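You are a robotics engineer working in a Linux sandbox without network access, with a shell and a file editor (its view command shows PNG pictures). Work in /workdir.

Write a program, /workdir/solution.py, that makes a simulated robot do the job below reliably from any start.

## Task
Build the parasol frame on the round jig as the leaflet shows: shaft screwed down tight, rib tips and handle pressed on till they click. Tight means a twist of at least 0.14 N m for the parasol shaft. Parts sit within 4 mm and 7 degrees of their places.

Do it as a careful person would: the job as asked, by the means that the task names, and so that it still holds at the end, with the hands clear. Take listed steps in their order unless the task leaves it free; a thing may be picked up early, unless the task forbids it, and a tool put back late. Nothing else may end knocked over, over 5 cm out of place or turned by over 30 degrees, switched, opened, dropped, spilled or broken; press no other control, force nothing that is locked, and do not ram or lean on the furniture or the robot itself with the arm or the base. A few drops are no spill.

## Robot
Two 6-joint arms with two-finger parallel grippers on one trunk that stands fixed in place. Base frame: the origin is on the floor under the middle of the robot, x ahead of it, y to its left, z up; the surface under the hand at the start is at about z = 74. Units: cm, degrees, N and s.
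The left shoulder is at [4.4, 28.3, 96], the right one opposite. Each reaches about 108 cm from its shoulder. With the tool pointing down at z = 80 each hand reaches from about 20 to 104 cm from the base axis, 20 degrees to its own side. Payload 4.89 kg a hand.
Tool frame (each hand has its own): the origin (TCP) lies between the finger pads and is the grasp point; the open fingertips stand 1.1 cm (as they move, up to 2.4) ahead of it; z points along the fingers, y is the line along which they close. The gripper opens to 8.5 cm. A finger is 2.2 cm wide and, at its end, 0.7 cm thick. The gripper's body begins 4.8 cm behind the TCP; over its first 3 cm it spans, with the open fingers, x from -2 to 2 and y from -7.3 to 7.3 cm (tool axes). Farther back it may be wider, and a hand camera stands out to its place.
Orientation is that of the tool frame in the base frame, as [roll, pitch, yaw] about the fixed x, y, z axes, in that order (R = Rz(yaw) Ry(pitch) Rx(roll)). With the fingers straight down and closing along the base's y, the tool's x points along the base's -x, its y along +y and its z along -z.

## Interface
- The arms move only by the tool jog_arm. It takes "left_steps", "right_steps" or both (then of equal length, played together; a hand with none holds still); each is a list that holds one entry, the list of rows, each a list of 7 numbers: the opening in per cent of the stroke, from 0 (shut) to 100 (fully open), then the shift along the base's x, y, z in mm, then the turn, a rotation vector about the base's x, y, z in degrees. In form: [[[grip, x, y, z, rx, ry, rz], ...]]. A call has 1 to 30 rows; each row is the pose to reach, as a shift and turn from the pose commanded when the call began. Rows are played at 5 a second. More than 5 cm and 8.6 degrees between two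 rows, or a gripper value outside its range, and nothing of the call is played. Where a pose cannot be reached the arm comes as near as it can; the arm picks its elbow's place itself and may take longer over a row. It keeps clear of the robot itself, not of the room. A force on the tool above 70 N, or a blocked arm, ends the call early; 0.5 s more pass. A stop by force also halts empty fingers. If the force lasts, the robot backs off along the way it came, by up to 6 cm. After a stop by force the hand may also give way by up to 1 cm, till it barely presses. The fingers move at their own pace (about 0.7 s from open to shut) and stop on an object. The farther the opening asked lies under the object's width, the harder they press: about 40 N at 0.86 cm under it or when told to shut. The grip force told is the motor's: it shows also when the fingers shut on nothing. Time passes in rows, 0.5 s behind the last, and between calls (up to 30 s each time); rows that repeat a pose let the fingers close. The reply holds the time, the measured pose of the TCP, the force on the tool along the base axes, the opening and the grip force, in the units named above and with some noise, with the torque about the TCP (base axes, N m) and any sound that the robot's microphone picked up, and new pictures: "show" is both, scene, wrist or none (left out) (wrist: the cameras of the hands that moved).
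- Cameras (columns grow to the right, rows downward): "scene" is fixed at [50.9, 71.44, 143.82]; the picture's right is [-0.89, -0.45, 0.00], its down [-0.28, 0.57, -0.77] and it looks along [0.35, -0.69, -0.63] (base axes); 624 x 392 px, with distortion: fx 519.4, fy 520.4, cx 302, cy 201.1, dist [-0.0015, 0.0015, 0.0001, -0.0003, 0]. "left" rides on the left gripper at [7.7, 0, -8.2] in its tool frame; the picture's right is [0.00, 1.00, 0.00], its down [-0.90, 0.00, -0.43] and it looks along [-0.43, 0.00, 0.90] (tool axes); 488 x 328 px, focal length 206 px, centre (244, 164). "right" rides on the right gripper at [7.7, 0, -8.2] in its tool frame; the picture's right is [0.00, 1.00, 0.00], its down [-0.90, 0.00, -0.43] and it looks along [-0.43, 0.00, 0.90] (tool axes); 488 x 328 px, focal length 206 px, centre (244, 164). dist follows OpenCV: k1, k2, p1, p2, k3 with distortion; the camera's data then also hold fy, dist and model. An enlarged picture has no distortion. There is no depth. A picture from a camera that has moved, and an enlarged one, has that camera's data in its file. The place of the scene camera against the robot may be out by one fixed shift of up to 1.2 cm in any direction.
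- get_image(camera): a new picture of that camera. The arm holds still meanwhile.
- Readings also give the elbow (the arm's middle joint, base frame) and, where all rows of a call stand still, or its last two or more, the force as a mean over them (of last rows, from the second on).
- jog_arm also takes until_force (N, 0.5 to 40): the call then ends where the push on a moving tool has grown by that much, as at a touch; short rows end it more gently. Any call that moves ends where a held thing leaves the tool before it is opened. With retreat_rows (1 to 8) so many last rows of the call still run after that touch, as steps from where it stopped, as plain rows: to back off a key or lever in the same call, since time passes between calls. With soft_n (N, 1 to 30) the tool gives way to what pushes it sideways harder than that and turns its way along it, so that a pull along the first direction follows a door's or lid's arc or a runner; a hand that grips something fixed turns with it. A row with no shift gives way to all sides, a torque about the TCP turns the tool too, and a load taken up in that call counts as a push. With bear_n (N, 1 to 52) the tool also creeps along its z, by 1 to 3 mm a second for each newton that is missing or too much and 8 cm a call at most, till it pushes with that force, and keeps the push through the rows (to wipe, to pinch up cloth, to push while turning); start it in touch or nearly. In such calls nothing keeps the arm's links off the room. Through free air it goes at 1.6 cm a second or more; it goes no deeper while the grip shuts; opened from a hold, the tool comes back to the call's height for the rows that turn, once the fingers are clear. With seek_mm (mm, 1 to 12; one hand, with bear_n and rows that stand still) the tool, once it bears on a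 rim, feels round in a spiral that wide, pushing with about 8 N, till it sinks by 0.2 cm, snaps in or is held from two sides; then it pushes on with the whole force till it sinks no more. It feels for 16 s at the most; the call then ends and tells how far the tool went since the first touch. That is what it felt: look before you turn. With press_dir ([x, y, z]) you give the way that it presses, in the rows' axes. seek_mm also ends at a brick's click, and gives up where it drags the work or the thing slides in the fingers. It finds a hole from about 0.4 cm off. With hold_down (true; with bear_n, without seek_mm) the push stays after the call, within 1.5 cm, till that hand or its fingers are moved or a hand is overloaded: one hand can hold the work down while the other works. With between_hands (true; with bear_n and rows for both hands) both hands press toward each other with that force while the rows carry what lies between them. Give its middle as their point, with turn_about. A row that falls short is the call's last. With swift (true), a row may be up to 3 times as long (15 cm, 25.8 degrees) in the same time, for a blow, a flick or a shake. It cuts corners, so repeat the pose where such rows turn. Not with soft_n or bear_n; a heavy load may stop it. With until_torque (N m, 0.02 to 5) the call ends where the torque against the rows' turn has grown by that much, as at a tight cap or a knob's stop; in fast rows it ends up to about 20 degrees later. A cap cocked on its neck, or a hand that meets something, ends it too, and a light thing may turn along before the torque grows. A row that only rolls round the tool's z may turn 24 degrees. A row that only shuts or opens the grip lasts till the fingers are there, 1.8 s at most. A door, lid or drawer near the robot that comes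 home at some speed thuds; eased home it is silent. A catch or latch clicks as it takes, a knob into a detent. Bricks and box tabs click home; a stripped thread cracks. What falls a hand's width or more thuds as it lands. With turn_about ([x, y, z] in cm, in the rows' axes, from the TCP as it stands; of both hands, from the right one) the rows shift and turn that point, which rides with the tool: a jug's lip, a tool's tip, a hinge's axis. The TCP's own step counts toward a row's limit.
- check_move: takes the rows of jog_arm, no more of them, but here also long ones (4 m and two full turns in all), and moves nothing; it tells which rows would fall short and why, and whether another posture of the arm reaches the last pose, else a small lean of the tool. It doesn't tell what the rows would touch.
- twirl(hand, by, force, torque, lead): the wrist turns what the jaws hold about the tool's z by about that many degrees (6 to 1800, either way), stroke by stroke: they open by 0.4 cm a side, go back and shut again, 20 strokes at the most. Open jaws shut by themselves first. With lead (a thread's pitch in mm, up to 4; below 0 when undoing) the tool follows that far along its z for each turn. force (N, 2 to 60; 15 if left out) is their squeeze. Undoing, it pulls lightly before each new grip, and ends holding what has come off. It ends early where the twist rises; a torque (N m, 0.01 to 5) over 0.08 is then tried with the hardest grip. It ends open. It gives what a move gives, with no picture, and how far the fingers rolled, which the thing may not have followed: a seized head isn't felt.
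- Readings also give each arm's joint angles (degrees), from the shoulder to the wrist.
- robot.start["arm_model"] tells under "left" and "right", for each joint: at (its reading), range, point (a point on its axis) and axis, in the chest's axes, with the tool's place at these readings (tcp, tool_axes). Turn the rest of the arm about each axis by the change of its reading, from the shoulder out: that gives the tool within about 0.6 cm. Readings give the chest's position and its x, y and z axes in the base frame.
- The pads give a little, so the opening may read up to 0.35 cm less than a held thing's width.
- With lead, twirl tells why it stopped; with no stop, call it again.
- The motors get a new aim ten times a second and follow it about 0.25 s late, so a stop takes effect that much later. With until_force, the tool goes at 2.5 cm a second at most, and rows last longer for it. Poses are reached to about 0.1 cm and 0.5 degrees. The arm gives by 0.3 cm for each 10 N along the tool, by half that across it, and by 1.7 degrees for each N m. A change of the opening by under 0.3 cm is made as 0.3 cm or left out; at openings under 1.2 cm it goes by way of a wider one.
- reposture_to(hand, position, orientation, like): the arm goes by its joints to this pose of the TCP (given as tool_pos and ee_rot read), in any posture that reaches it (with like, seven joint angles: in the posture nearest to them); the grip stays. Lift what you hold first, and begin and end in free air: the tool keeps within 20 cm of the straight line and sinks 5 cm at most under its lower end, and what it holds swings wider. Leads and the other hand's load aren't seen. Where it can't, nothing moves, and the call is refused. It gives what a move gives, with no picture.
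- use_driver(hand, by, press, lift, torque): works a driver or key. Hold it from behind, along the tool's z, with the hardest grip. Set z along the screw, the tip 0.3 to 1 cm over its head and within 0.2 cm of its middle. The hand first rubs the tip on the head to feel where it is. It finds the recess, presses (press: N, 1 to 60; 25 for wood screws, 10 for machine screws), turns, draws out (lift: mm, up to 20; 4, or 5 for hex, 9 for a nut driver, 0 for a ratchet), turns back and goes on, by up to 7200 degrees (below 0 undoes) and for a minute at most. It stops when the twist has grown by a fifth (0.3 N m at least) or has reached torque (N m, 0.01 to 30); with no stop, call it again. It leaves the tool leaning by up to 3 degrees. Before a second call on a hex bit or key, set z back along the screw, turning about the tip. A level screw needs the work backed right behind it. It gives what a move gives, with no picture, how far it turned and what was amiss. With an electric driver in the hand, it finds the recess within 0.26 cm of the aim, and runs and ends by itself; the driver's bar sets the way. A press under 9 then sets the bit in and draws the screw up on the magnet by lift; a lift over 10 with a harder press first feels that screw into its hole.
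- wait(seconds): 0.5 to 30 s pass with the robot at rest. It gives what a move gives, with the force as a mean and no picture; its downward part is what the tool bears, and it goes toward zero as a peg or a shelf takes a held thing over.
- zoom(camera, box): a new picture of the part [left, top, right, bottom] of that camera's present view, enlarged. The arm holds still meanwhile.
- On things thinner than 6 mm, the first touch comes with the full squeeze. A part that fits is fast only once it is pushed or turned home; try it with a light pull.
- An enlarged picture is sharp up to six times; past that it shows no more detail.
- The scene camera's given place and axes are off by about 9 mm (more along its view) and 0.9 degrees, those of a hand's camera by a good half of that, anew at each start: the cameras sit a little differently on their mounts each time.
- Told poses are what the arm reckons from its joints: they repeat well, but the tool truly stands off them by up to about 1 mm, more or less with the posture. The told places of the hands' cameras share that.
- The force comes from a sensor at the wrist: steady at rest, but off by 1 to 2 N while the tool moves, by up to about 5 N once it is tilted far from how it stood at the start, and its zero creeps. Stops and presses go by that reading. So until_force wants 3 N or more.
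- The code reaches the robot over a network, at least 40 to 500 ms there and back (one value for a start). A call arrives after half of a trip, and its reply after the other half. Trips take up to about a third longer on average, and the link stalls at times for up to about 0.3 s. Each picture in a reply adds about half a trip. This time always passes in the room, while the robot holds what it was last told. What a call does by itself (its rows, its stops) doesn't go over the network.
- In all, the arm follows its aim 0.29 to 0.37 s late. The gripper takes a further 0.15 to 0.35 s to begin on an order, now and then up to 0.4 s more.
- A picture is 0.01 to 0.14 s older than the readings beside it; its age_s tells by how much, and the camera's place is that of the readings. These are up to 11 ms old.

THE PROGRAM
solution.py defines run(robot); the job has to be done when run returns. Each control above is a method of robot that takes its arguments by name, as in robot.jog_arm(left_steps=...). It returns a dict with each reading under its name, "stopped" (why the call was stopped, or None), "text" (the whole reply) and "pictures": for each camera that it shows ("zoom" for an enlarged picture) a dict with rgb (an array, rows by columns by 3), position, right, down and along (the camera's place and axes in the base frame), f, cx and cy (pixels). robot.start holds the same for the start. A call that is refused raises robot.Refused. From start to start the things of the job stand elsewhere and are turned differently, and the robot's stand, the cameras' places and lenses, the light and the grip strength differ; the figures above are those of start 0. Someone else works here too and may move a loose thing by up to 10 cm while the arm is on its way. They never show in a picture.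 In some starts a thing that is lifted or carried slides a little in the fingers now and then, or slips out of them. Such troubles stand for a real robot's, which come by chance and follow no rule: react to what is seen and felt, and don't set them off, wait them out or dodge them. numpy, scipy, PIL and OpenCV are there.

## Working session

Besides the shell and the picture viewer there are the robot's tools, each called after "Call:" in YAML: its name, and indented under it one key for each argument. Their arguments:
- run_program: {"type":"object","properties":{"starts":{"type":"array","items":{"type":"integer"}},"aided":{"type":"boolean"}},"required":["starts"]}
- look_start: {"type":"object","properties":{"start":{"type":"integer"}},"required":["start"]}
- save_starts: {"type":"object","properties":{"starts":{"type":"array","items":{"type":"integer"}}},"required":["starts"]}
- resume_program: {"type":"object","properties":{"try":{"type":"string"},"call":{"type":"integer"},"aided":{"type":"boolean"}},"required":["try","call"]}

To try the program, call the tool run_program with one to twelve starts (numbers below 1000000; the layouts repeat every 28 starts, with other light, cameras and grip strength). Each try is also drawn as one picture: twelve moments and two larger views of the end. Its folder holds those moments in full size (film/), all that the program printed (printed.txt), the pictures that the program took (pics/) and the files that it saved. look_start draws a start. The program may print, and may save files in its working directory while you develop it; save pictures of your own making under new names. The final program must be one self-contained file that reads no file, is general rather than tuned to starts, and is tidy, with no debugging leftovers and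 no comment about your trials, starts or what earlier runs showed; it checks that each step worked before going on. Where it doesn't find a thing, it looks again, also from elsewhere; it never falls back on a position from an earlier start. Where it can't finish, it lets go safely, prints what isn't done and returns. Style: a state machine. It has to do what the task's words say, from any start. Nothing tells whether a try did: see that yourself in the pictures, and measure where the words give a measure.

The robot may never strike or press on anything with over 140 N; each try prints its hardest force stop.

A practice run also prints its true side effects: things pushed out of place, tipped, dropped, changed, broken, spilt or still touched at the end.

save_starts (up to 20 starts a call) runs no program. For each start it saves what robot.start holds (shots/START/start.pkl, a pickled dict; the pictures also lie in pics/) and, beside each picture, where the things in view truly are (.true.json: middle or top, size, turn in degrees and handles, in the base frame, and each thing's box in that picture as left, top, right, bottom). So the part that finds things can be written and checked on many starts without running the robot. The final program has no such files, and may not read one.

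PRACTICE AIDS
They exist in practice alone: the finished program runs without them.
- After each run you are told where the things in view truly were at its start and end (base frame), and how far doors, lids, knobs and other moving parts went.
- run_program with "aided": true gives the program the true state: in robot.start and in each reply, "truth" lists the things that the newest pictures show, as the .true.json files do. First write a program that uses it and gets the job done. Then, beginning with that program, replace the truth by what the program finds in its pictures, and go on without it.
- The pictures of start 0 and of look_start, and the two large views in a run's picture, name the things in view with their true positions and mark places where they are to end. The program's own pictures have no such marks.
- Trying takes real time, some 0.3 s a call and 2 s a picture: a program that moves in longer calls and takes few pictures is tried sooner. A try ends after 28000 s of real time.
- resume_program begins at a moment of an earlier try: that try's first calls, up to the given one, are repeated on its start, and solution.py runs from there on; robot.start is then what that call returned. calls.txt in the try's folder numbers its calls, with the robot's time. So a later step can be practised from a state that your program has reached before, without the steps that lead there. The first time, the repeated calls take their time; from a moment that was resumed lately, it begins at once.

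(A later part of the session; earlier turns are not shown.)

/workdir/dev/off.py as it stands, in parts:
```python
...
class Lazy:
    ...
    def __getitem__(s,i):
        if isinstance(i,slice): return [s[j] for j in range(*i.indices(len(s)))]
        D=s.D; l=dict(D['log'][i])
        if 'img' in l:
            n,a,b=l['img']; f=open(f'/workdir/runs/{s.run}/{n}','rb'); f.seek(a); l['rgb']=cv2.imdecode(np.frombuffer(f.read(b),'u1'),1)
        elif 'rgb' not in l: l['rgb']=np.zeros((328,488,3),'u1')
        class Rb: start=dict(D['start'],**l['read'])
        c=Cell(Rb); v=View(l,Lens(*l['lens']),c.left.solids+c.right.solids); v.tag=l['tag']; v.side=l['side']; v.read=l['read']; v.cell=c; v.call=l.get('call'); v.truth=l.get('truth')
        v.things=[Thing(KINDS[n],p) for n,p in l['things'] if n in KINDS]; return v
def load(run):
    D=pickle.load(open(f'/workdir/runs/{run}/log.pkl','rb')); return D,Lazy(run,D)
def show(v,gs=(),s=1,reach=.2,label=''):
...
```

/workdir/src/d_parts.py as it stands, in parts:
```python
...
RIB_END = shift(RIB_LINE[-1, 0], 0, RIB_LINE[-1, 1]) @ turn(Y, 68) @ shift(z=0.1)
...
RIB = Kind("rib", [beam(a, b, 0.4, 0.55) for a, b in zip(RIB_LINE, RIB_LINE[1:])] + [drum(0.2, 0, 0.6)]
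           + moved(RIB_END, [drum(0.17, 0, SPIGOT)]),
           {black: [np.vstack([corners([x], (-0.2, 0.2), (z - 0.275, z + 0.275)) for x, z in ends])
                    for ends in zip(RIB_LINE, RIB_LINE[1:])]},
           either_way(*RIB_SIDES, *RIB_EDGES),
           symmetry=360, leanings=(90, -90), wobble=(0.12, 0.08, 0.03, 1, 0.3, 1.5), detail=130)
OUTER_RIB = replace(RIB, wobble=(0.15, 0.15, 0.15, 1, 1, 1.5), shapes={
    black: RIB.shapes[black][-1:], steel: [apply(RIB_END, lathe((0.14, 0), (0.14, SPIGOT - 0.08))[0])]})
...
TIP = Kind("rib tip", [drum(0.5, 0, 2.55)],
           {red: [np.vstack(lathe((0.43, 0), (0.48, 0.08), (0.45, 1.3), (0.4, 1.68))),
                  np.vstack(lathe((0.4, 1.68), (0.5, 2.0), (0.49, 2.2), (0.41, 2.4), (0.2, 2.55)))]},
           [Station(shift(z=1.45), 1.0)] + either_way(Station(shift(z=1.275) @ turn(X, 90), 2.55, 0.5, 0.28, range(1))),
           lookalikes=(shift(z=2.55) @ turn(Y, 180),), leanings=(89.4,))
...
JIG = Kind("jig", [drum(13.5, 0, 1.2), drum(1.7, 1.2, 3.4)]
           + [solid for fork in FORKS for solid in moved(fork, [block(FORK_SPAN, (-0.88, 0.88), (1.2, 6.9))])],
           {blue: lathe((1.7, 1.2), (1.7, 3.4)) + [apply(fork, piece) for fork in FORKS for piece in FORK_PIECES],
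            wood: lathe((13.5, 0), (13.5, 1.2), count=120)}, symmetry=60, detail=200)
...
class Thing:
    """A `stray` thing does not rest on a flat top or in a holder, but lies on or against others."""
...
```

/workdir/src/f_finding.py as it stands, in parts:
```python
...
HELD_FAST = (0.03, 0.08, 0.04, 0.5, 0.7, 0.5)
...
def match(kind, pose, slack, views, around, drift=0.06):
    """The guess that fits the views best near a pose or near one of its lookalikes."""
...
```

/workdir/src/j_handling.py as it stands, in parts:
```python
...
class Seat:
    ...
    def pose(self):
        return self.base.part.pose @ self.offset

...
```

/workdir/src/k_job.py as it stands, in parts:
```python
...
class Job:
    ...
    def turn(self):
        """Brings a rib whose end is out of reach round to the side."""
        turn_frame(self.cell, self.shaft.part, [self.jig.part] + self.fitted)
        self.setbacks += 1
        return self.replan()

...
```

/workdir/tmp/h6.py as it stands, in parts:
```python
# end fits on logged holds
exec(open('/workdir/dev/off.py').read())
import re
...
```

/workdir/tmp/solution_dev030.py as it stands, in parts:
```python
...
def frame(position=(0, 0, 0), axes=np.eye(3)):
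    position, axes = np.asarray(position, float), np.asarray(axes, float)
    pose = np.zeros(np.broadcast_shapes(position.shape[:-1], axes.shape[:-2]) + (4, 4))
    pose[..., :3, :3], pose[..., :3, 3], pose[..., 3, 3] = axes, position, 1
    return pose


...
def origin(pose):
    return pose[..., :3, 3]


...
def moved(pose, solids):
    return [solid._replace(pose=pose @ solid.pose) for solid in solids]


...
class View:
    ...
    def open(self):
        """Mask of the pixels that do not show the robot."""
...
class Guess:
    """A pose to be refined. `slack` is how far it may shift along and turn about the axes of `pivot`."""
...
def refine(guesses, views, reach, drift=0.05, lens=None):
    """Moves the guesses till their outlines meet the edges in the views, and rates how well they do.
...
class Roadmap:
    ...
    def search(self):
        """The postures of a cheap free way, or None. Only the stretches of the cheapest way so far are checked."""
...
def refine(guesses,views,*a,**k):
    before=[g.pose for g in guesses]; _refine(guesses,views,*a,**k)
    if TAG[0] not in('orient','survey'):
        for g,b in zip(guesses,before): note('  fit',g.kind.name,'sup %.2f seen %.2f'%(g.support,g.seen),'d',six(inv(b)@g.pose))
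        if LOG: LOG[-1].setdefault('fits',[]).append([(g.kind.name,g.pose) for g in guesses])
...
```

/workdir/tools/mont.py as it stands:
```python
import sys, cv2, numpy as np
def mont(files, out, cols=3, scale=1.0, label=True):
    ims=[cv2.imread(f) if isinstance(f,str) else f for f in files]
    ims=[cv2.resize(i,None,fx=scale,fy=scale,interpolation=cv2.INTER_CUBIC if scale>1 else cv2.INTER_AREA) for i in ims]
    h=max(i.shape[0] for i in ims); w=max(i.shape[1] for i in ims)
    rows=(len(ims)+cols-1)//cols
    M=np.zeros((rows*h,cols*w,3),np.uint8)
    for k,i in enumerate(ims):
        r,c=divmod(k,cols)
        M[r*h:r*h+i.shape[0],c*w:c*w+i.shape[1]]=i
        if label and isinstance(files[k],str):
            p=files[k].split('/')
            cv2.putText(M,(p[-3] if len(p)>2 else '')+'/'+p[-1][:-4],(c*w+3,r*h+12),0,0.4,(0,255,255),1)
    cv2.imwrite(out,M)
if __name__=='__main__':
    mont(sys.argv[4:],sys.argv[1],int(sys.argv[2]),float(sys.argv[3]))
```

```bash
cd /workdir && cat src/d_parts.py
```

```text
# ---------------------------------------------------------------- models of the things

ROUND = 15
PAD_MIDDLE = ((0, 1.1, 0), (0, 0.7, 0.3), (0, 0.33, 0.8))
PAD_SIDES = tuple((side * aside, depth, cost) for side in (-1, 1)
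                  for aside, depth, cost in ((0.55, 0.5, 1.2), (0.35, 0.24, 1.5), (0.6, 0.16, 2.0), (0.85, 0.22, 3.0)))
PAD_EDGE = ((0, 0.16, 2.0), (-0.98, 0.11, 3.0), (0.98, 0.11, 3.0))


class Station(NamedTuple):
    """A place to grip: the pads close along its y, and the untilted tool points along its -z.

    `pad_points` tell where it may lie on the pads, as (aside from their middle line, behind their ends, cost).
    """
    pose: np.ndarray
    width: float
    cost: float = 0.0
    squeeze: float = 1.0
    tilts: range = range(-180, 180, 10)
    pad_points: tuple = PAD_MIDDLE + PAD_SIDES


@dataclass(eq=False)
class Kind:
    """Solids for keeping clear, and convex pieces by material for seeing.

    A part's origin lies at the end that goes in first, and it is fitted along its -z. It looks the same after a turn
    of `symmetry` about z, and much the same after any of the `lookalikes`. On a flat top it can rest with any of the
    `leanings` about x. Once fitted, it may still shift along and turn about its axes by `wobble`.
    A holder's first solid is its flat top, and its `berths` are the poses of the parts that it is made to hold.
    """
    name: str
    solids: list
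    shapes: dict
    stations: list = field(default_factory=list)
    berths: dict = field(default_factory=dict)
    symmetry: int = ROUND
    lookalikes: tuple = ()
    leanings: tuple = (0,)
    wobble: tuple = (0.02, 0.02, 0.02, 0, 0, 0)
    detail: int = 90

    @cached_property
    def balls(self):
        return balls(self.solids)

    @cached_property
    def points(self):
        return np.vstack([piece for pieces in self.shapes.values() for piece in pieces])

    @cached_property
    def middle(self):
        return (self.points.min(0) + self.points.max(0)) / 2

    @cached_property
    def radius(self):
        return norm(self.points - self.middle, axis=1).max()

    @cached_property
    def spins(self):
        return turn(Z, np.arange(0, 360, self.symmetry))

    def spun_like(self, pose, other):
        """Of the poses that are the same for this kind, the one nearest to another."""
        poses = pose @ self.spins
        return poses[norm(difference(poses, other)[1], axis=1).argmin()]

    def rests(self, leaning, step):
        """Poses in which it rests with its middle over the origin, turned in steps about the vertical."""
        pose = turn(X, leaning)
        x, y, _ = apply(pose, self.middle)
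        pose = shift(-x, -y, -apply(pose, self.points)[:, 2].min() if leaning else 0) @ pose
        return turn(Z, np.arange(0, 360 if leaning % 180 else self.symmetry, step)) @ pose


def either_way(*stations):
    return [station._replace(pose=station.pose @ turn(Z, angle)) for station in stations for angle in (0, 180)]


def wooden(name, solids, **more):
    return Kind(name, solids, {wood: [vertices(solid) for solid in solids]}, **more)


CROWN_RIM = np.array([(r * np.cos(a), r * np.sin(a), z) for r in (2.0, 2.6) for z in (2.8, 3.37)
                      for a in np.linspace(0.28 / r, np.pi / 3 - 0.28 / r, 7)])
CROWN = Kind("crown", [drum(0.8, 0, 1.8), drum(2.6, 1.8, 3.4), drum(0.3, 3.4, 5.6)],
             {red: lathe((2.6, 1.82), (2.6, 2.8)) + list(apply(turn(Z, 60 * np.arange(6)), CROWN_RIM))
              + [apply(turn(Z, 30), lathe((0.8, 0.03), (0.8, 1.9), count=6)[0])]},
             [Station(shift(z=2.6) @ turn(Z, angle), 5.2) for angle in (10, 30, 50)],
             symmetry=60, lookalikes=tuple(turn(Z, np.arange(6, 60, 6))), leanings=(0, 43, 136),
             wobble=(0.05, 0.05, 0.03, 0.4, 0.4, 2), detail=160)

RIB_PIN = np.array([1.68, 3.85])
RIB_LINE = np.array([(1.42, 4.675), (3.6, 4.675), (8.1, 5.2), (13.0, 6.57), (17.15, 8.25)]) - RIB_PIN
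RIB_END = shift(RIB_LINE[-1, 0], 0, RIB_LINE[-1, 1]) @ turn(Y, 68) @ shift(z=0.1)
RIB_CHORD = beam(RIB_LINE[0], RIB_LINE[-1], 0, 0).pose
RIB_ARC_CENTRE = shift(z=36.1)
SPIGOT = 1.33


def rib_point(radius):
    return shift(radius - RIB_PIN[0], 0, np.interp(radius - RIB_PIN[0], *RIB_LINE.T))


RIB_SIDES = [Station(rib_point(radius), 0.4, cost) for radius, cost in ((4.6, 0.3), (6.5, 0), (9, 0.4), (14, 3))]
RIB_EDGES = [Station(rib_point(radius) @ turn(Y, -slope) @ turn(X, 90), 0.52, cost, pad_points=PAD_MIDDLE + PAD_EDGE)
             for radius, slope, cost in ((15, 22, 4), (12, 16, 5), (9.5, 16, 6), (6.5, 7, 7), (4.2, 7, 7))]
RIB = Kind("rib", [beam(a, b, 0.4, 0.55) for a, b in zip(RIB_LINE, RIB_LINE[1:])] + [drum(0.2, 0, 0.6)]
           + moved(RIB_END, [drum(0.17, 0, SPIGOT)]),
           {black: [np.vstack([corners([x], (-0.2, 0.2), (z - 0.275, z + 0.275)) for x, z in ends])
                    for ends in zip(RIB_LINE, RIB_LINE[1:])]},
           either_way(*RIB_SIDES, *RIB_EDGES),
           symmetry=360, leanings=(90, -90), wobble=(0.12, 0.08, 0.03, 1, 0.3, 1.5), detail=130)
OUTER_RIB = replace(RIB, wobble=(0.15, 0.15, 0.15, 1, 1, 1.5), shapes={
    black: RIB.shapes[black][-1:], steel: [apply(RIB_END, lathe((0.14, 0), (0.14, SPIGOT - 0.08))[0])]})
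RIB_ENDS = replace(RIB, detail=60, shapes={
    black: [np.vstack([apply(rib_point(radius), corners([0], (-0.2, 0.2), (-0.275, 0.275))) for radius in span])
            for span in ((1.42, 2.9), (15.7, 17.15))]})
KEEPER = Kind("keeper disc", [drum(2.4, 0, 0.9)], {steel: lathe((2.38, 0.84), (2.38, 0.9))},
              [Station(shift(z=0.55), 4.8)])
SHAFT = Kind("shaft", [drum(1.0, 0, 4), drum(0.5, 4, 15)],
             {brass: lathe((1.0, 0), (1.0, 4)), mirror: lathe((0.5, 4), (0.5, 15))},
             [Station(shift(z=height), 1.0, cost) for height, cost in ((6, 0), (9.5, 0.2), (13.5, 0.5))],
             leanings=(0, 91), wobble=(0.08, 0.08, 0.05, 0.8, 0.8, 0))
RUNNER = Kind("runner", [drum(0.85, 0, 2.2), drum(1.2, 2.2, 3.2)],
              {red: lathe((0.85, 0), (0.83, 2.1), (1.16, 2.4), (1.16, 3.2))}, [Station(shift(z=2.8), 2.35)],
              leanings=(0, 82.6, 180))
HANDLE = Kind("handle", [drum(1.35, 0, 2.7), drum(1.5, 2.7, 5.5)],
              {red: [np.vstack(lathe((1.2, 0), (1.28, 0.15), (1.47, 3.6), (1.47, 4.9), (1.2, 5.5)))]},
              [Station(shift(z=4.2), 2.95)], leanings=(0, 86.8, 180))
TIP = Kind("rib tip", [drum(0.5, 0, 2.55)],
           {red: [np.vstack(lathe((0.43, 0), (0.48, 0.08), (0.45, 1.3), (0.4, 1.68))),
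                  np.vstack(lathe((0.4, 1.68), (0.5, 2.0), (0.49, 2.2), (0.41, 2.4), (0.2, 2.55)))]},
           [Station(shift(z=1.45), 1.0)] + either_way(Station(shift(z=1.275) @ turn(X, 90), 2.55, 0.5, 0.28, range(1))),
           lookalikes=(shift(z=2.55) @ turn(Y, 180),), leanings=(89.4,))

FORKS = turn(Z, 30 + 60 * np.arange(6))
FORK_SPAN = (10.78, 11.52)
FORK_PIECES = [corners(FORK_SPAN, (-0.88, 0.88), (1.2, 5.6))] + [
    np.vstack([corners(FORK_SPAN, (0.25 * s, 0.88 * s), (5.6, 6.25)), corners(FORK_SPAN, (0.62 * s, 0.88 * s), [6.9])])
    for s in (-1, 1)]
JIG = Kind("jig", [drum(13.5, 0, 1.2), drum(1.7, 1.2, 3.4)]
           + [solid for fork in FORKS for solid in moved(fork, [block(FORK_SPAN, (-0.88, 0.88), (1.2, 6.9))])],
           {blue: lathe((1.7, 1.2), (1.7, 3.4)) + [apply(fork, piece) for fork in FORKS for piece in FORK_PIECES],
            wood: lathe((13.5, 0), (13.5, 1.2), count=120)}, symmetry=60, detail=200)
RACK = wooden("rack", [block((-7.66, 4.69), (-9.2, 9.2), (0, 0.6)), block((-6.92, -6.1), (-9.15, 9.15), (0, 2.8)),
                       block((3.1, 3.9), (-9.15, 9.15), (0, 4.7))],
              berths={RIB: [shift(-8.19, 3.1 * (k - 2.5), 1.37) for k in range(6)]}, symmetry=360)
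STAND = wooden("stand", [block((-7.96, 7.96), (-3, 3), (0, 2.66))],
               berths={SHAFT: [shift(x, 0, 0.4) for x in (-4.9, 4.9)]}, symmetry=180)
TRAY = wooden("tray", [block((-2.15, 2.15), (-9.96, 9.96), (0, 0.8)), block((-0.83, 0.83), (-9.5, 9.5), (0.8, 1.2))],
              symmetry=180)
SHEET = shift(z=0.57) @ turn(Y, 30)
LEAFLET = Kind("leaflet",
               [block((-0.3, 17), (-21, 21), (0, 0.6))] + moved(SHEET, [block((-0.1, 6), (-21.2, 21.2), (0, 30))]),
               {paper: [apply(SHEET, corners((0, 0.2), (-21, 21), (0, 29.7))), corners((0, 15), (-21, 21), (0, 0.4))]},
               symmetry=360, detail=160)


def carried(kind, pose):
    """The balls that fill a thing in a pose."""
    return np.column_stack([apply(pose, kind.balls[:, :3]), kind.balls[:, 3]])


@dataclass(eq=False)
class Thing:
    """A `stray` thing does not rest on a flat top or in a holder, but lies on or against others."""
    kind: Kind
    pose: np.ndarray
    stray: bool = False

    @property
    def solids(self):
        return moved(self.pose, self.kind.solids)

    @property
    def middle(self):
        return apply(self.pose, self.kind.middle)

    @property
    def heights(self):
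        return np.vstack([vertices(solid) for solid in self.solids])[:, 2]


def posts(things):
    """The solids that stand up from the jig's plate: its forks and its socket."""
    return [solid for thing in things if thing.kind is JIG for solid in thing.solids[1:]]
```

```bash
cd /workdir && cat > tmp/y1.py <<'E'
import glob,re,sys,numpy as np
out=[]
for f in sorted(glob.glob('runs/0[23][05789]_*/trace.txt')):
    L=open(f).read().split('\n')
    for i,l in enumerate(L):
        if l.startswith('  fit rib sup') and 'fit rib tip' in L[i-3]:
            m=re.search(r'sup (\S+) seen (\S+) d \[(.*)\]',l); d=list(map(float,m.group(3).split()))
            out.append((f.split('/')[1],re.findall(r'pic (\d+)',' '.join(L[i-8:i]))[-2:],float(m.group(1)),float(m.group(2)),d))
print(len(out))
y=np.array([o[4][5] for o in out]); s=np.array([o[2] for o in out]); t=np.array([o[4][1]+.3*o[4][5] for o in out])
print(np.percentile(np.abs(t),[50,75,90,95,99,100]),np.percentile(s,[0,1,2,5,10,50]))
for o in sorted(out,key=lambda o:o[2])[:14]: print(o)
E
python3 tmp/y1.py; ls runs | grep -E '^0(25|27|28|30|39)' | wc -l; ls runs/025_* | head -12
```

```text
349
[0.1     0.178   0.258   0.3238  0.38728 0.519  ] [0.42   0.4948 0.5096 0.54   0.59   0.84  ]
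('030_start100', ['154', '155'], 0.42, 1.63, [-0.06, 0.02, 0.0, -0.12, -0.22, -0.24])
('039_start102', ['160', '161'], 0.44, 1.46, [-0.08, -0.11, -0.09, -0.14, 0.14, 0.61])
('039_start102', ['162', '163'], 0.44, 1.77, [0.01, -0.04, -0.01, 0.19, 0.1, 0.1])
('039_start103', ['157', '158'], 0.49, 1.73, [-0.2, 0.03, -0.04, 0.25, -0.03, -0.09])
('030_start80', ['156', '157'], 0.5, 1.63, [-0.07, 0.0, -0.0, -0.19, -0.13, -0.27])
('039_start104', ['199', '200'], 0.5, 1.63, [-0.12, -0.02, -0.03, -0.25, -0.21, -0.09])
('039_start107', ['199', '200'], 0.5, 1.62, [-0.12, -0.01, -0.08, 0.1, -0.41, -0.07])
('028_start52', ['150', '151'], 0.51, 0.41, [0.02, -0.03, -0.01, -0.11, 0.11, -0.04])
('030_start77', ['166', '167'], 0.51, 1.63, [-0.03, -0.0, -0.04, -0.33, -0.18, 0.45])
('030_start78', ['141', '142'], 0.51, 1.68, [0.05, 0.05, 0.02, 0.01, -0.12, 0.03])
('039_start105', ['200', '201'], 0.51, 1.64, [-0.03, -0.02, -0.02, -0.01, -0.27, 0.24])
('028_start52', ['148', '149'], 0.52, 0.34, [0.1, -0.02, -0.01, -0.03, 0.31, -0.32])
('030_start54', ['177', '178'], 0.53, 1.78, [-0.06, -0.16, 0.12, -0.49, 0.16, 1.32])
('030_start55', ['202', '203'], 0.53, 1.72, [-0.0, -0.1, 0.1, -0.15, 0.53, 0.65])
60
runs/025_start26:
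calls.txt
film
film.png
img0.bin
img1.bin
log.pkl
pics
printed.txt
solution.py
trace.txt
```

```bash
cd /workdir && cat > tmp/y2.py <<'E'
exec(open('/workdir/dev/off.py').read())
import os
runs=sorted(os.path.basename(r) for p in sys.argv[1:] for r in glob.glob('/workdir/runs/'+p))
def joint(tip,rib,views,others):
    gs=[Guess(TIP,tip,HELD_FAST,None,[]),Guess(OUTER_RIB,rib,OUTER_RIB.wobble,rib,moved(tip,TIP.solids))]
    refine(gs,views,.5,drift=.1); return gs
def rel(gs): return origin(inv(gs[1].pose@RIB_END)@gs[0].pose)
OR2=replace(OUTER_RIB,lookalikes=tuple(turn(Z,[-1.5,1.5])))
tot={}
for run in runs:
    D,V=load(run); L=D['log']
    for i,l in enumerate(L):
        f=l.get('fits')
        if not f or l['tag']!='insert' or f[0][0][0]!='rib tip' or len(f[0])<4: continue
        views=[V[i-1],V[i]]; tip=f[-1][0][1]; rib=f[-1][-1][1]
        ref=joint(tip,rib,views,[]); r0=rel(ref)
        jig=[t for t in views[0].things if t.kind is JIG][0]
        prior=min((t for t in views[0].things if t.kind is RIB),key=lambda t:norm(origin(t.pose@RIB_END)-origin(rib@RIB_END)))
        def lat(p):
            e=origin(inv(jig.pose)@p@RIB_END); a=(np.degrees(np.arctan2(e[1],e[0]))%60-30); return np.radians(a)*17.2
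        row=[]
        for d in (-2.1,-1.4,1.4,2.1):
            st=rib@turn(Z,d)
            a=joint(tip,st,views,[])
            m=match(OR2,st,OUTER_RIB.wobble,views,moved(tip,TIP.solids),.1)
            b=joint(tip,m.pose,views,[])
            ea,eb=norm((rel(a)-r0)[:2]),norm((rel(b)-r0)[:2]); row+=[f'{ea:.2f}/{eb:.2f}']
            tot.setdefault(d,[]).append((ea,eb))
        print(run,i,'sup %.2f'%ref[1].support,'lat prior %.2f fit %.2f'%(lat(prior.pose),lat(rib)),*row,flush=True)
for d,v in tot.items(): v=np.array(v); print(d,(v>.15).mean(0),np.median(v,0))
E
OMP_NUM_THREADS=1 timeout 550 python3 tmp/y2.py '039_*' | tail -80
```

```text
039_start102 161 sup 0.46 lat prior -0.10 fit 0.09 0.68/0.95 0.42/0.44 0.44/0.45 0.44/0.44
039_start102 163 sup 0.43 lat prior 0.09 fit 0.06 0.45/0.32 0.43/0.34 0.31/0.45 0.31/0.44
039_start102 169 sup 0.69 lat prior -0.09 fit 0.22 0.01/0.04 0.01/0.02 0.00/0.23 0.00/0.25
039_start102 175 sup 0.62 lat prior 0.06 fit 0.22 0.02/0.10 0.02/0.09 0.03/0.09 0.04/0.10
039_start102 181 sup 0.68 lat prior 0.11 fit 0.18 0.60/0.04 0.60/0.03 0.01/0.04 0.02/0.05
039_start102 187 sup 0.84 lat prior 0.08 fit 0.12 0.61/0.03 0.01/0.03 0.01/0.02 0.02/0.03
039_start102 193 sup 0.55 lat prior 0.10 fit -0.06 0.02/0.19 0.01/0.19 0.02/0.10 0.03/0.19
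039_start103 124 sup 0.57 lat prior 0.03 fit 0.12 0.01/0.01 0.01/0.01 0.01/0.02 0.01/0.02
039_start103 158 sup 0.50 lat prior 0.09 fit 0.07 0.56/0.01 0.36/0.49 0.38/0.25 0.38/0.39
039_start103 163 sup 0.60 lat prior -0.02 fit 0.12 0.71/0.01 0.01/0.03 0.02/0.01 1.12/0.04
039_start103 195 sup 0.70 lat prior 0.10 fit 0.13 0.02/0.01 0.01/0.02 0.01/0.00 0.02/0.00
039_start103 201 sup 0.72 lat prior -0.01 fit 0.10 0.02/0.03 0.02/0.04 0.03/0.03 0.71/0.02
039_start103 207 sup 0.73 lat prior 0.02 fit 0.07 0.01/0.05 0.01/0.03 0.01/0.05 0.74/0.01
039_start104 170 sup 0.60 lat prior -0.01 fit 0.11 0.47/0.02 0.01/0.02 0.01/0.03 0.01/0.02
039_start104 176 sup 0.64 lat prior 0.00 fit 0.11 0.68/0.04 0.68/0.02 0.01/0.04 0.49/0.06
039_start104 182 sup 0.69 lat prior -0.06 fit 0.17 0.01/0.02 0.00/0.02 0.01/0.45 0.01/0.45
039_start104 188 sup 0.67 lat prior -0.19 fit 0.14 0.01/0.00 0.01/0.00 0.00/0.00 0.01/0.01
039_start104 194 sup 0.79 lat prior 0.05 fit 0.01 0.57/0.03 0.01/0.02 0.01/0.02 0.03/0.02
039_start104 200 sup 0.51 lat prior 0.07 fit 0.04 0.02/0.23 0.01/0.24 0.02/0.23 0.02/0.23
039_start105 142 sup 0.68 lat prior -0.07 fit -0.02 0.56/0.04 0.51/0.04 0.30/0.54 0.32/0.00
039_start105 176 sup 0.77 lat prior -0.00 fit 0.18 0.49/0.02 0.01/0.02 0.00/0.02 0.66/0.02
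039_start105 183 sup 0.55 lat prior -0.02 fit 0.10 0.01/0.02 0.01/0.02 0.01/0.02 0.01/0.02
039_start105 188 sup 0.80 lat prior -0.00 fit 0.03 0.01/0.01 0.00/0.01 0.00/0.01 0.01/0.01
039_start105 194 sup 0.84 lat prior -0.10 fit 0.08 0.00/0.01 0.00/0.01 0.00/0.01 0.01/0.01
039_start105 201 sup 0.50 lat prior -0.03 fit 0.01 0.02/0.15 0.01/0.16 0.01/0.15 0.02/0.14
039_start105 207 sup 0.85 lat prior -0.03 fit -0.00 0.03/0.02 0.03/0.02 0.01/0.02 0.78/0.01
039_start106 124 sup 0.85 lat prior -0.04 fit 0.20 0.01/0.00 0.01/0.01 0.01/0.01 1.10/0.93
039_start106 130 sup 0.55 lat prior -0.09 fit 0.16 0.48/0.04 0.47/0.10 0.01/0.21 0.17/0.21
039_start106 136 sup 0.76 lat prior -0.01 fit 0.09 0.01/0.02 0.01/0.01 0.01/0.01 0.01/0.01
039_start106 142 sup 0.66 lat prior 0.11 fit 0.11 0.01/0.01 0.00/0.00 0.00/0.02 0.00/0.02
039_start106 175 sup 0.66 lat prior -0.03 fit -0.06 0.94/0.12 0.02/0.12 0.01/0.13 0.61/0.13
039_start106 181 sup 0.87 lat prior 0.02 fit -0.01 0.74/0.00 0.01/0.01 0.00/0.02 0.01/0.01
039_start107 170 sup 0.73 lat prior -0.00 fit 0.06 0.01/0.01 0.01/0.02 0.01/0.02 0.11/0.02
039_start107 176 sup 0.60 lat prior 0.12 fit 0.21 0.77/0.01 0.45/0.01 0.01/0.01 0.37/0.01
039_start107 182 sup 0.67 lat prior -0.04 fit 0.15 0.00/0.18 0.00/0.18 0.00/0.18 0.01/0.18
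039_start107 188 sup 0.65 lat prior 0.09 fit 0.04 0.01/0.01 0.01/0.01 0.01/0.01 0.01/0.01
039_start107 194 sup 0.80 lat prior 0.05 fit 0.10 0.03/0.06 0.02/0.07 0.01/0.05 0.69/0.06
039_start107 200 sup 0.51 lat prior -0.03 fit -0.06 0.02/0.06 0.01/0.07 0.01/0.09 0.02/0.06
039_start108 159 sup 0.67 lat prior -0.02 fit 0.11 0.35/0.02 0.01/0.01 0.01/0.01 0.01/0.02
039_start108 166 sup 0.75 lat prior 0.05 fit 0.17 0.01/0.01 0.01/0.01 0.00/0.01 0.01/0.00
039_start108 199 sup 0.67 lat prior -0.09 fit 0.19 0.01/0.02 0.01/0.02 0.01/0.03 0.01/0.03
039_start108 205 sup 0.77 lat prior -0.05 fit 0.00 0.01/0.02 0.00/0.02 0.01/0.01 0.01/0.01
039_start108 211 sup 0.86 lat prior 0.02 fit -0.04 0.82/0.02 0.01/0.05 0.02/0.04 0.03/0.08
039_start108 217 sup 0.54 lat prior 0.02 fit 0.08 0.02/0.17 0.01/0.17 0.01/0.14 0.02/0.14
039_start109 144 sup 0.68 lat prior -0.09 fit 0.22 0.01/0.01 0.01/0.01 0.30/0.01 0.30/0.01
039_start109 150 sup 0.70 lat prior -0.06 fit 0.27 0.00/0.27 0.00/0.27 0.32/0.27 0.42/0.27
039_start109 156 sup 0.53 lat prior -0.05 fit 0.03 0.01/0.20 0.01/0.21 0.17/0.17 0.18/0.19
039_start109 162 sup 0.69 lat prior -0.02 fit 0.11 0.33/0.03 0.32/0.03 0.00/0.01 0.00/0.01
039_start109 168 sup 0.61 lat prior -0.09 fit 0.12 0.02/0.07 0.01/0.09 0.02/0.10 0.02/0.12
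039_start109 174 sup 0.79 lat prior -0.04 fit -0.00 0.74/0.00 0.01/0.00 0.02/0.02 0.52/0.01
039_start110 178 sup 0.64 lat prior -0.05 fit 0.07 0.01/0.04 0.01/0.04 0.01/0.04 0.69/0.04
039_start110 184 sup 0.65 lat prior -0.05 fit 0.14 0.01/0.02 0.01/0.02 0.01/0.24 0.01/0.23
039_start110 190 sup 0.66 lat prior -0.00 fit 0.02 0.01/0.02 0.01/0.03 0.01/0.03 0.01/0.02
039_start110 196 sup 0.76 lat prior -0.07 fit 0.21 0.00/0.00 0.00/0.00 0.01/0.00 0.01/0.00
039_start110 202 sup 0.77 lat prior 0.02 fit 0.10 0.02/0.03 0.01/0.03 0.02/0.03 0.04/0.03
039_start110 208 sup 0.64 lat prior 0.01 fit 0.07 0.02/0.16 0.01/0.18 0.01/0.13 0.02/0.13
039_start111 124 sup 0.73 lat prior -0.04 fit 0.12 0.01/0.02 0.01/0.02 0.00/0.03 0.01/0.03
039_start111 130 sup 0.59 lat prior 0.02 fit 0.12 0.01/0.07 0.01/0.39 0.39/0.39 0.39/0.23
039_start111 136 sup 0.75 lat prior 0.01 fit 0.09 0.64/0.00 0.01/0.01 0.01/0.01 0.59/0.50
039_start111 142 sup 0.64 lat prior -0.16 fit 0.11 0.12/0.03 0.01/0.03 0.01/0.03 0.01/0.03
039_start111 148 sup 0.55 lat prior 0.01 fit -0.01 0.03/0.18 0.02/0.20 0.02/0.15 0.21/0.15
039_start111 154 sup 0.83 lat prior -0.06 fit 0.02 0.02/0.07 0.02/0.07 0.03/0.07 1.04/1.22
039_start126 142 sup 0.55 lat prior 0.01 fit 0.33 0.01/0.01 0.00/0.01 0.31/0.01 0.31/0.01
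039_start126 148 sup 0.83 lat prior -0.12 fit 0.25 0.01/0.02 0.01/0.02 0.00/0.02 0.01/0.02
039_start126 154 sup 0.68 lat prior -0.14 fit 0.10 0.01/0.01 0.00/0.00 0.01/0.00 0.01/0.00
039_start126 160 sup 0.68 lat prior -0.05 fit 0.11 0.01/0.01 0.01/0.02 0.01/0.02 0.02/0.02
039_start126 166 sup 0.83 lat prior 0.03 fit 0.15 0.75/0.01 0.01/0.01 0.00/0.01 0.01/0.01
039_start126 173 sup 0.53 lat prior 0.13 fit 0.10 0.02/0.09 0.01/0.08 0.02/0.05 0.02/0.04
039_start127 159 sup 0.56 lat prior 0.08 fit 0.11 0.02/0.01 0.01/0.01 0.02/0.01 0.02/0.01
039_start127 165 sup 0.67 lat prior 0.03 fit 0.08 0.33/0.03 0.01/0.09 0.01/0.04 0.41/0.03
039_start127 171 sup 0.73 lat prior -0.03 fit 0.07 0.00/0.01 0.00/0.01 0.01/0.01 0.01/0.01
039_start127 177 sup 0.72 lat prior -0.10 fit 0.13 0.01/0.02 0.01/0.03 0.01/0.01 0.01/0.02
039_start127 183 sup 0.56 lat prior -0.07 fit -0.11 0.02/0.16 0.01/0.16 0.03/0.15 0.03/0.18
039_start127 190 sup 0.82 lat prior -0.03 fit -0.02 0.75/0.01 0.01/0.05 0.03/0.07 0.04/0.07
-2.1 [0.31 0.15] [0.02 0.02]
-1.4 [0.12 0.19] [0.01 0.02]
1.4 [0.12 0.19] [0.01 0.03]
2.1 [0.35 0.23] [0.02 0.03]
```

```bash
cd /workdir && cat > tmp/y3.py <<'E'
exec(open('/workdir/dev/off.py').read())
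ims=[]
for a in sys.argv[1:]:
    run,i=a.split(':'); i=int(i)
    D,V=load(run); f=D['log'][i]['fits']
    for j in (i-1,i):
        ims.append(show(V[j],[Thing(TIP,f[-1][0][1]),Thing(OUTER_RIB,f[-1][-1][1])],2,label=f'{run[-3:]}/{j} {V[j].side}'))
mont(ims,'/workdir/tmp/m.png',4,0.45)
E
python3 tmp/y3.py 039_start102:161 039_start102:193 039_start103:158 039_start104:200 039_start109:150 039_start111:130 039_start104:182 039_start107:182
```

```text
(no output)
```

View /workdir/tmp/m.png

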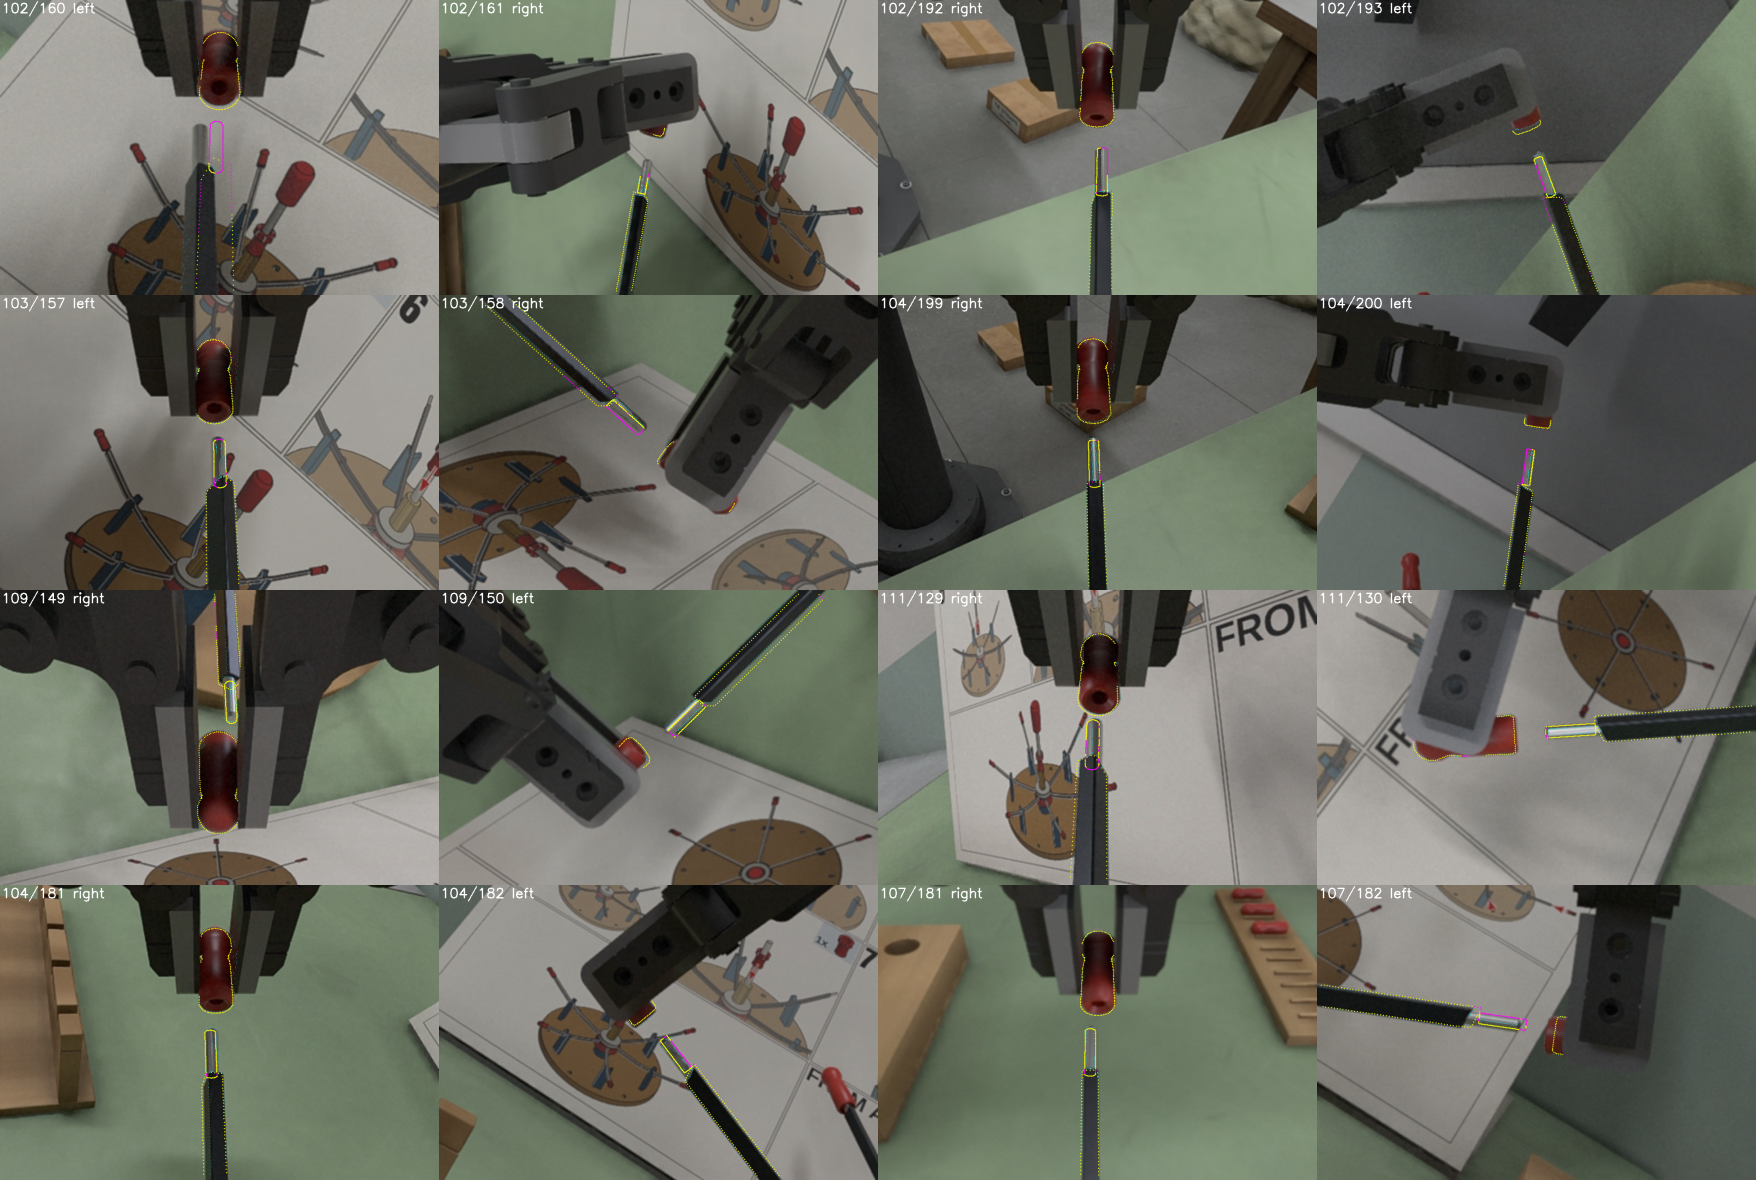

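```bash
cd /workdir && cat > tmp/y4.py <<'E'
exec(open('/workdir/dev/off.py').read())
import os
runs=sorted(os.path.basename(r) for p in sys.argv[1:] for r in glob.glob('/workdir/runs/'+p))
def joint(tip,rib,views):
    gs=[Guess(TIP,tip,HELD_FAST,None,[]),Guess(OUTER_RIB,rib,OUTER_RIB.wobble,rib,moved(tip,TIP.solids))]
    refine(gs,views,.5,drift=.1); return gs
def rel(gs): return origin(inv(gs[1].pose@RIB_END)@gs[0].pose)
def sight(tool,rib,view,around):
    gs=[Guess(OUTER_RIB,frame(a*tool[:3,1])@rib,(.1,.3,.1,0,0,0),tool,around) for a in (0,-.3,.3,-.6,.6)]
    for g in gs: refine([g],[view],.3)
    return gs
n=0
for run in runs:
    D,V=load(run); L=D['log']
    for i,l in enumerate(L):
        f=l.get('fits')
        if not f or l['tag']!='insert' or f[0][0][0]!='rib tip' or len(f[0])<4: continue
        views=[V[i-1],V[i]]; tip=f[-1][0][1]; rib=f[-1][-1][1]
        tool=getattr(views[0].cell,views[0].side).pose
        prior=min((t for t in views[0].things if t.kind is RIB),key=lambda t:norm(origin(t.pose@RIB_END)-origin(rib@RIB_END))).pose
        ref=joint(tip,prior,views); r0=rel(ref)
        gs=sight(tool,prior,views[0],moved(tip,TIP.solids)); g=max(gs,key=lambda g:g.rating)
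        b=joint(tip,g.pose,views); e=norm((rel(b)-r0)[:2]); n+=1
        js=[joint(tip,frame(a*tool[:3,1])@prior,views) for a in (-.45,.45)]+[ref]; j=max(js,key=lambda j:j[1].rating); e2=norm((rel(j)-r0)[:2])
        if e>.07 or e2>.07: print(run,i,'A diff %.2f sup %.2f -> %.2f'%(e,ref[1].support,b[1].support),np.array([x.rating for x in gs]),np.array([(origin(x.pose)-origin(prior))@tool[:3,1] for x in gs]),'B %.2f %.2f'%(e2,j[1].support),flush=True)
print(n)
E
(OMP_NUM_THREADS=1 timeout 570 python3 tmp/y4.py '039_*' '028_*' > tmp/a.out 2>&1 &  OMP_NUM_THREADS=1 timeout 570 python3 tmp/y4.py '030_*' '027_*' '025_*' > tmp/b.out 2>&1; wait); cat tmp/a.out tmp/b.out
```

```text
028_start125 178 A diff 0.25 sup 0.61 -> 0.75 [0.17 0.31 0.2  0.33 0.1 ] [-0.02 -0.33  0.69 -0.62  0.7 ] B 1.47 0.79
028_start52 151 A diff 0.01 sup 0.69 -> 0.68 [0.36 0.17 0.29 0.11 0.14] [ 0.03 -0.3   0.22 -0.36  0.67] B 0.13 0.72
028_start70 175 A diff 0.01 sup 0.55 -> 0.56 [0.47 0.43 0.26 0.13 0.06] [ 0.04 -0.03  0.23 -0.33  0.67] B 0.12 0.55
028_start71 175 A diff 0.01 sup 0.51 -> 0.51 [0.43 0.19 0.22 0.09 0.11] [ 0.05 -0.15  0.24 -0.57  0.47] B 0.13 0.54
028_start72 175 A diff 0.01 sup 0.59 -> 0.59 [0.46 0.5  0.27 0.02 0.09] [ 0.04  0.02  0.24 -0.62  0.47] B 0.10 0.63
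028_start73 176 A diff 0.01 sup 0.52 -> 0.53 [0.46 0.26 0.23 0.11 0.09] [ 0.04 -0.05  0.24 -0.56  0.45] B 0.12 0.55
028_start79 194 A diff 0.01 sup 0.53 -> 0.52 [0.45 0.21 0.23 0.04 0.06] [ 0.05 -0.14  0.25 -0.6   0.48] B 0.11 0.54
039_start102 161 A diff 0.41 sup 0.46 -> 0.56 [0.11 0.07 0.22 0.15 0.06] [-0.05 -0.25  0.35 -0.67  0.54] B 0.40 0.56
039_start102 163 A diff 0.28 sup 0.43 -> 0.42 [0.23 0.15 0.32 0.12 0.21] [-0.01 -0.34  0.23 -0.59  0.4 ] B 0.00 0.43
039_start103 124 A diff 0.00 sup 0.55 -> 0.55 [0.28 0.28 0.28 0.11 0.08] [ 0.01  0.    0.02 -0.58  0.31] B 0.07 0.56
039_start104 200 A diff 0.01 sup 0.50 -> 0.50 [0.45 0.36 0.15 0.09 0.28] [-0.02 -0.12  0.16 -0.38  0.33] B 0.10 0.52
039_start106 130 A diff 0.10 sup 0.54 -> 0.54 [0.25 0.14 0.26 0.01 0.26] [ 0.17 -0.14  0.2  -0.65  0.39] B 0.00 0.54
039_start107 194 A diff 0.01 sup 0.80 -> 0.80 [0.63 0.61 0.62 0.07 0.09] [-0.06 -0.07 -0.03 -0.54  0.83] B 0.09 0.80
039_start108 159 A diff 0.02 sup 0.65 -> 0.64 [0.28 0.25 0.3  0.1  0.09] [ 0.1  -0.18  0.11 -0.48  0.52] B 0.32 0.67
039_start108 217 A diff 0.01 sup 0.54 -> 0.54 [0.46 0.15 0.21 0.1  0.1 ] [ 0.04 -0.15  0.23 -0.41  0.45] B 0.12 0.55
039_start109 144 A diff 0.02 sup 0.68 -> 0.69 [0.3  0.12 0.34 0.14 0.14] [ 0.17 -0.46  0.18 -0.47  0.8 ] B 0.08 0.68
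039_start109 150 A diff 0.03 sup 0.65 -> 0.62 [0.18 0.39 0.18 0.3  0.02] [ 0.03 -0.31  0.04 -0.59  0.71] B 0.34 0.68
039_start109 156 A diff 0.13 sup 0.53 -> 0.60 [0.36 0.35 0.41 0.   0.27] [ 0.06  0.05  0.2  -0.6   0.33] B 0.05 0.57
039_start109 168 A diff 0.05 sup 0.61 -> 0.62 [0.47 0.22 0.46 0.03 0.18] [ 0.15 -0.01  0.16 -0.74  0.6 ] B 0.09 0.68
039_start110 208 A diff 0.02 sup 0.63 -> 0.63 [0.47 0.48 0.49 0.1  0.1 ] [-0.07 -0.08 -0.05 -0.87  0.85] B 0.11 0.64
039_start111 130 A diff 0.34 sup 0.59 -> 0.57 [0.31 0.21 0.31 0.01 0.24] [ 0.07 -0.2   0.36 -0.64  0.62] B 0.00 0.59
039_start126 173 A diff 0.01 sup 0.53 -> 0.52 [0.44 0.43 0.21 0.09 0.16] [-0.07 -0.08  0.1  -0.59  0.65] B 0.08 0.60
039_start127 183 A diff 0.02 sup 0.56 -> 0.56 [0.47 0.48 0.21 0.07 0.08] [-0.03 -0.04  0.16 -0.64  0.41] B 0.09 0.58
131
025_start26 143 A diff 0.00 sup 0.58 -> 0.57 [0.28 0.28 0.25 0.1  0.05] [-0.03 -0.04 -0.02 -0.35  0.73] B 0.07 0.58
025_start26 215 A diff 0.12 sup 0.62 -> 0.59 [0.55 0.51 0.55 0.02 0.22] [ 0.07  0.04  0.1  -0.38  0.32] B 0.00 0.62
025_start26 223 A diff 0.01 sup 0.53 -> 0.53 [0.44 0.32 0.21 0.11 0.12] [-0.01 -0.08  0.18 -0.53  0.51] B 0.09 0.58
025_start26 255 A diff 0.30 sup 0.59 -> 0.62 [0.23 0.3  0.14 0.12 0.14] [-0.01 -0.21  0.27 -0.57  0.28] B 0.28 0.63
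025_start27 173 A diff 0.01 sup 0.76 -> 0.75 [0.4  0.08 0.4  0.08 0.11] [ 0.1  -0.33  0.11 -0.34  0.49] B 0.07 0.79
025_start27 191 A diff 0.03 sup 0.54 -> 0.53 [0.44 0.11 0.43 0.09 0.1 ] [ 0.09 -0.24  0.1  -0.34  0.5 ] B 0.09 0.59
025_start42 234 A diff 0.03 sup 0.49 -> 0.52 [0.46 0.43 0.23 0.4  0.06] [-0.08 -0.09  0.09 -0.19  0.6 ] B 0.11 0.53
025_start43 148 A diff 0.06 sup 0.51 -> 0.53 [0.46 0.07 0.47 0.08 0.2 ] [ 0.19 -0.19  0.2  -0.48  0.4 ] B 0.12 0.53
025_start47 192 A diff 0.01 sup 0.61 -> 0.61 [0.56 0.58 0.5  0.   0.  ] [ 0.01 -0.01  0.04 -0.6   0.6 ] B 0.13 0.65
025_start47 204 A diff 0.01 sup 0.58 -> 0.58 [0.45 0.24 0.22 0.06 0.11] [ 0.01 -0.08  0.21 -0.54  0.42] B 0.10 0.59
025_start49 166 A diff 0.10 sup 0.52 -> 0.55 [0.49 0.04 0.49 0.1  0.12] [ 0.17 -0.2   0.18 -0.76  0.57] B 0.14 0.55
025_start49 172 A diff 0.02 sup 0.75 -> 0.75 [0.72 0.75 0.73 0.08 0.07] [ 0.07  0.04  0.11 -0.79  0.58] B 0.10 0.77
025_start50 124 A diff 0.07 sup 0.58 -> 0.53 [0.17 0.15 0.2  0.01 0.26] [-0.12 -0.16  0.28 -0.47  0.36] B 0.34 0.64
025_start50 154 A diff 0.01 sup 0.53 -> 0.53 [0.44 0.56 0.26 0.06 0.15] [ 0.01 -0.02  0.21 -0.75  0.43] B 0.11 0.59
025_start51 203 A diff 0.08 sup 0.74 -> 0.73 [0.53 0.11 0.5  0.05 0.41] [ 0.25 -0.11  0.27 -0.6   0.34] B 0.00 0.74
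025_start51 255 A diff 0.04 sup 0.51 -> 0.52 [0.44 0.18 0.44 0.07 0.12] [ 0.14 -0.04  0.16 -0.61  0.59] B 0.08 0.51
027_start113 165 A diff 0.09 sup 0.58 -> 0.57 [0.27 0.1  0.28 0.   0.28] [ 0.28 -0.04  0.29 -0.65  0.3 ] B 0.00 0.58
027_start114 213 A diff 0.01 sup 0.55 -> 0.55 [0.46 0.28 0.23 0.08 0.17] [-0.01 -0.09  0.19 -0.52  0.34] B 0.11 0.55
027_start116 174 A diff 0.01 sup 0.50 -> 0.49 [0.31 0.29 0.24 0.05 0.2 ] [-0.06 -0.19  0.25 -0.45  0.26] B 0.13 0.54
027_start118 299 A diff 0.00 sup 0.56 -> 0.59 [0.47 0.37 0.22 0.12 0.16] [ 0.03 -0.05  0.22 -0.48  0.43] B 0.11 0.59
027_start118 305 A diff 0.00 sup 0.82 -> 0.82 [0.59 0.59 0.58 0.06 0.08] [ 0.01 -0.02  0.04 -0.76  0.72] B 0.10 0.82
027_start119 124 A diff 0.04 sup 0.60 -> 0.61 [0.44 0.45 0.16 0.18 0.03] [-0.13 -0.16  0.06 -0.5   0.67] B 0.08 0.64
027_start119 175 A diff 0.01 sup 0.81 -> 0.82 [0.65 0.63 0.65 0.08 0.12] [-0.03 -0.05 -0.01 -0.49  0.86] B 0.10 0.82
027_start120 150 A diff 0.03 sup 0.59 -> 0.59 [0.36 0.27 0.19 0.2  0.07] [-0.18 -0.25  0.1  -0.54  0.93] B 0.29 0.62
027_start120 168 A diff 0.01 sup 0.83 -> 0.83 [0.74 0.74 0.23 0.17 0.14] [-0.1  -0.12  0.26 -0.53  0.82] B 1.26 0.86
027_start122 238 A diff 0.02 sup 0.55 -> 0.56 [0.46 0.14 0.21 0.08 0.11] [ 0.08 -0.11  0.29 -0.6   0.49] B 0.11 0.58
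030_start100 155 A diff 0.01 sup 0.44 -> 0.42 [0.34 0.35 0.18 0.07 0.05] [-0.03 -0.04  0.17 -0.43  0.39] B 0.10 0.48
030_start101 188 A diff 0.02 sup 0.54 -> 0.54 [0.47 0.19 0.23 0.15 0.1 ] [ 0.07 -0.12  0.27 -0.57  0.49] B 0.12 0.58
030_start77 149 A diff 0.07 sup 0.79 -> 0.76 [0.58 0.14 0.59 0.19 0.56] [ 0.24 -0.22  0.25 -0.64  0.29] B 0.00 0.79
030_start77 167 A diff 0.02 sup 0.53 -> 0.53 [0.46 0.16 0.44 0.1  0.2 ] [ 0.1  -0.08  0.11 -0.58  0.32] B 0.12 0.53
030_start78 124 A diff 0.08 sup 0.56 -> 0.51 [0.07 0.08 0.26 0.01 0.23] [-0.02 -0.03  0.32 -0.61  0.34] B 0.00 0.56
030_start80 126 A diff 0.06 sup 0.65 -> 0.68 [0.4  0.12 0.39 0.06 0.21] [ 0.11 -0.22  0.12 -0.51  0.44] B 0.13 0.70
030_start80 132 A diff 0.29 sup 0.59 -> 0.58 [0.23 0.11 0.31 0.02 0.25] [ 0.06 -0.25  0.34 -0.6   0.53] B 0.29 0.60
030_start80 151 A diff 0.01 sup 0.78 -> 0.79 [0.55 0.55 0.55 0.05 0.12] [ 0.   -0.02  0.03 -0.76  0.72] B 0.10 0.79
030_start80 157 A diff 0.02 sup 0.50 -> 0.51 [0.42 0.4  0.19 0.07 0.1 ] [-0.07 -0.08  0.12 -0.49  0.4 ] B 0.10 0.52
030_start98 151 A diff 0.04 sup 0.55 -> 0.51 [0.29 0.12 0.31 0.15 0.09] [ 0.13 -0.26  0.14 -0.64  0.43] B 0.07 0.56
030_start98 170 A diff 0.09 sup 0.53 -> 0.50 [0.43 0.11 0.46 0.07 0.21] [ 0.19 -0.14  0.2  -0.67  0.41] B 0.07 0.56
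030_start99 199 A diff 0.00 sup 0.53 -> 0.56 [0.47 0.42 0.14 0.06 0.14] [ 0.02  0.01  0.22 -0.6   0.37] B 0.08 0.57
206
```

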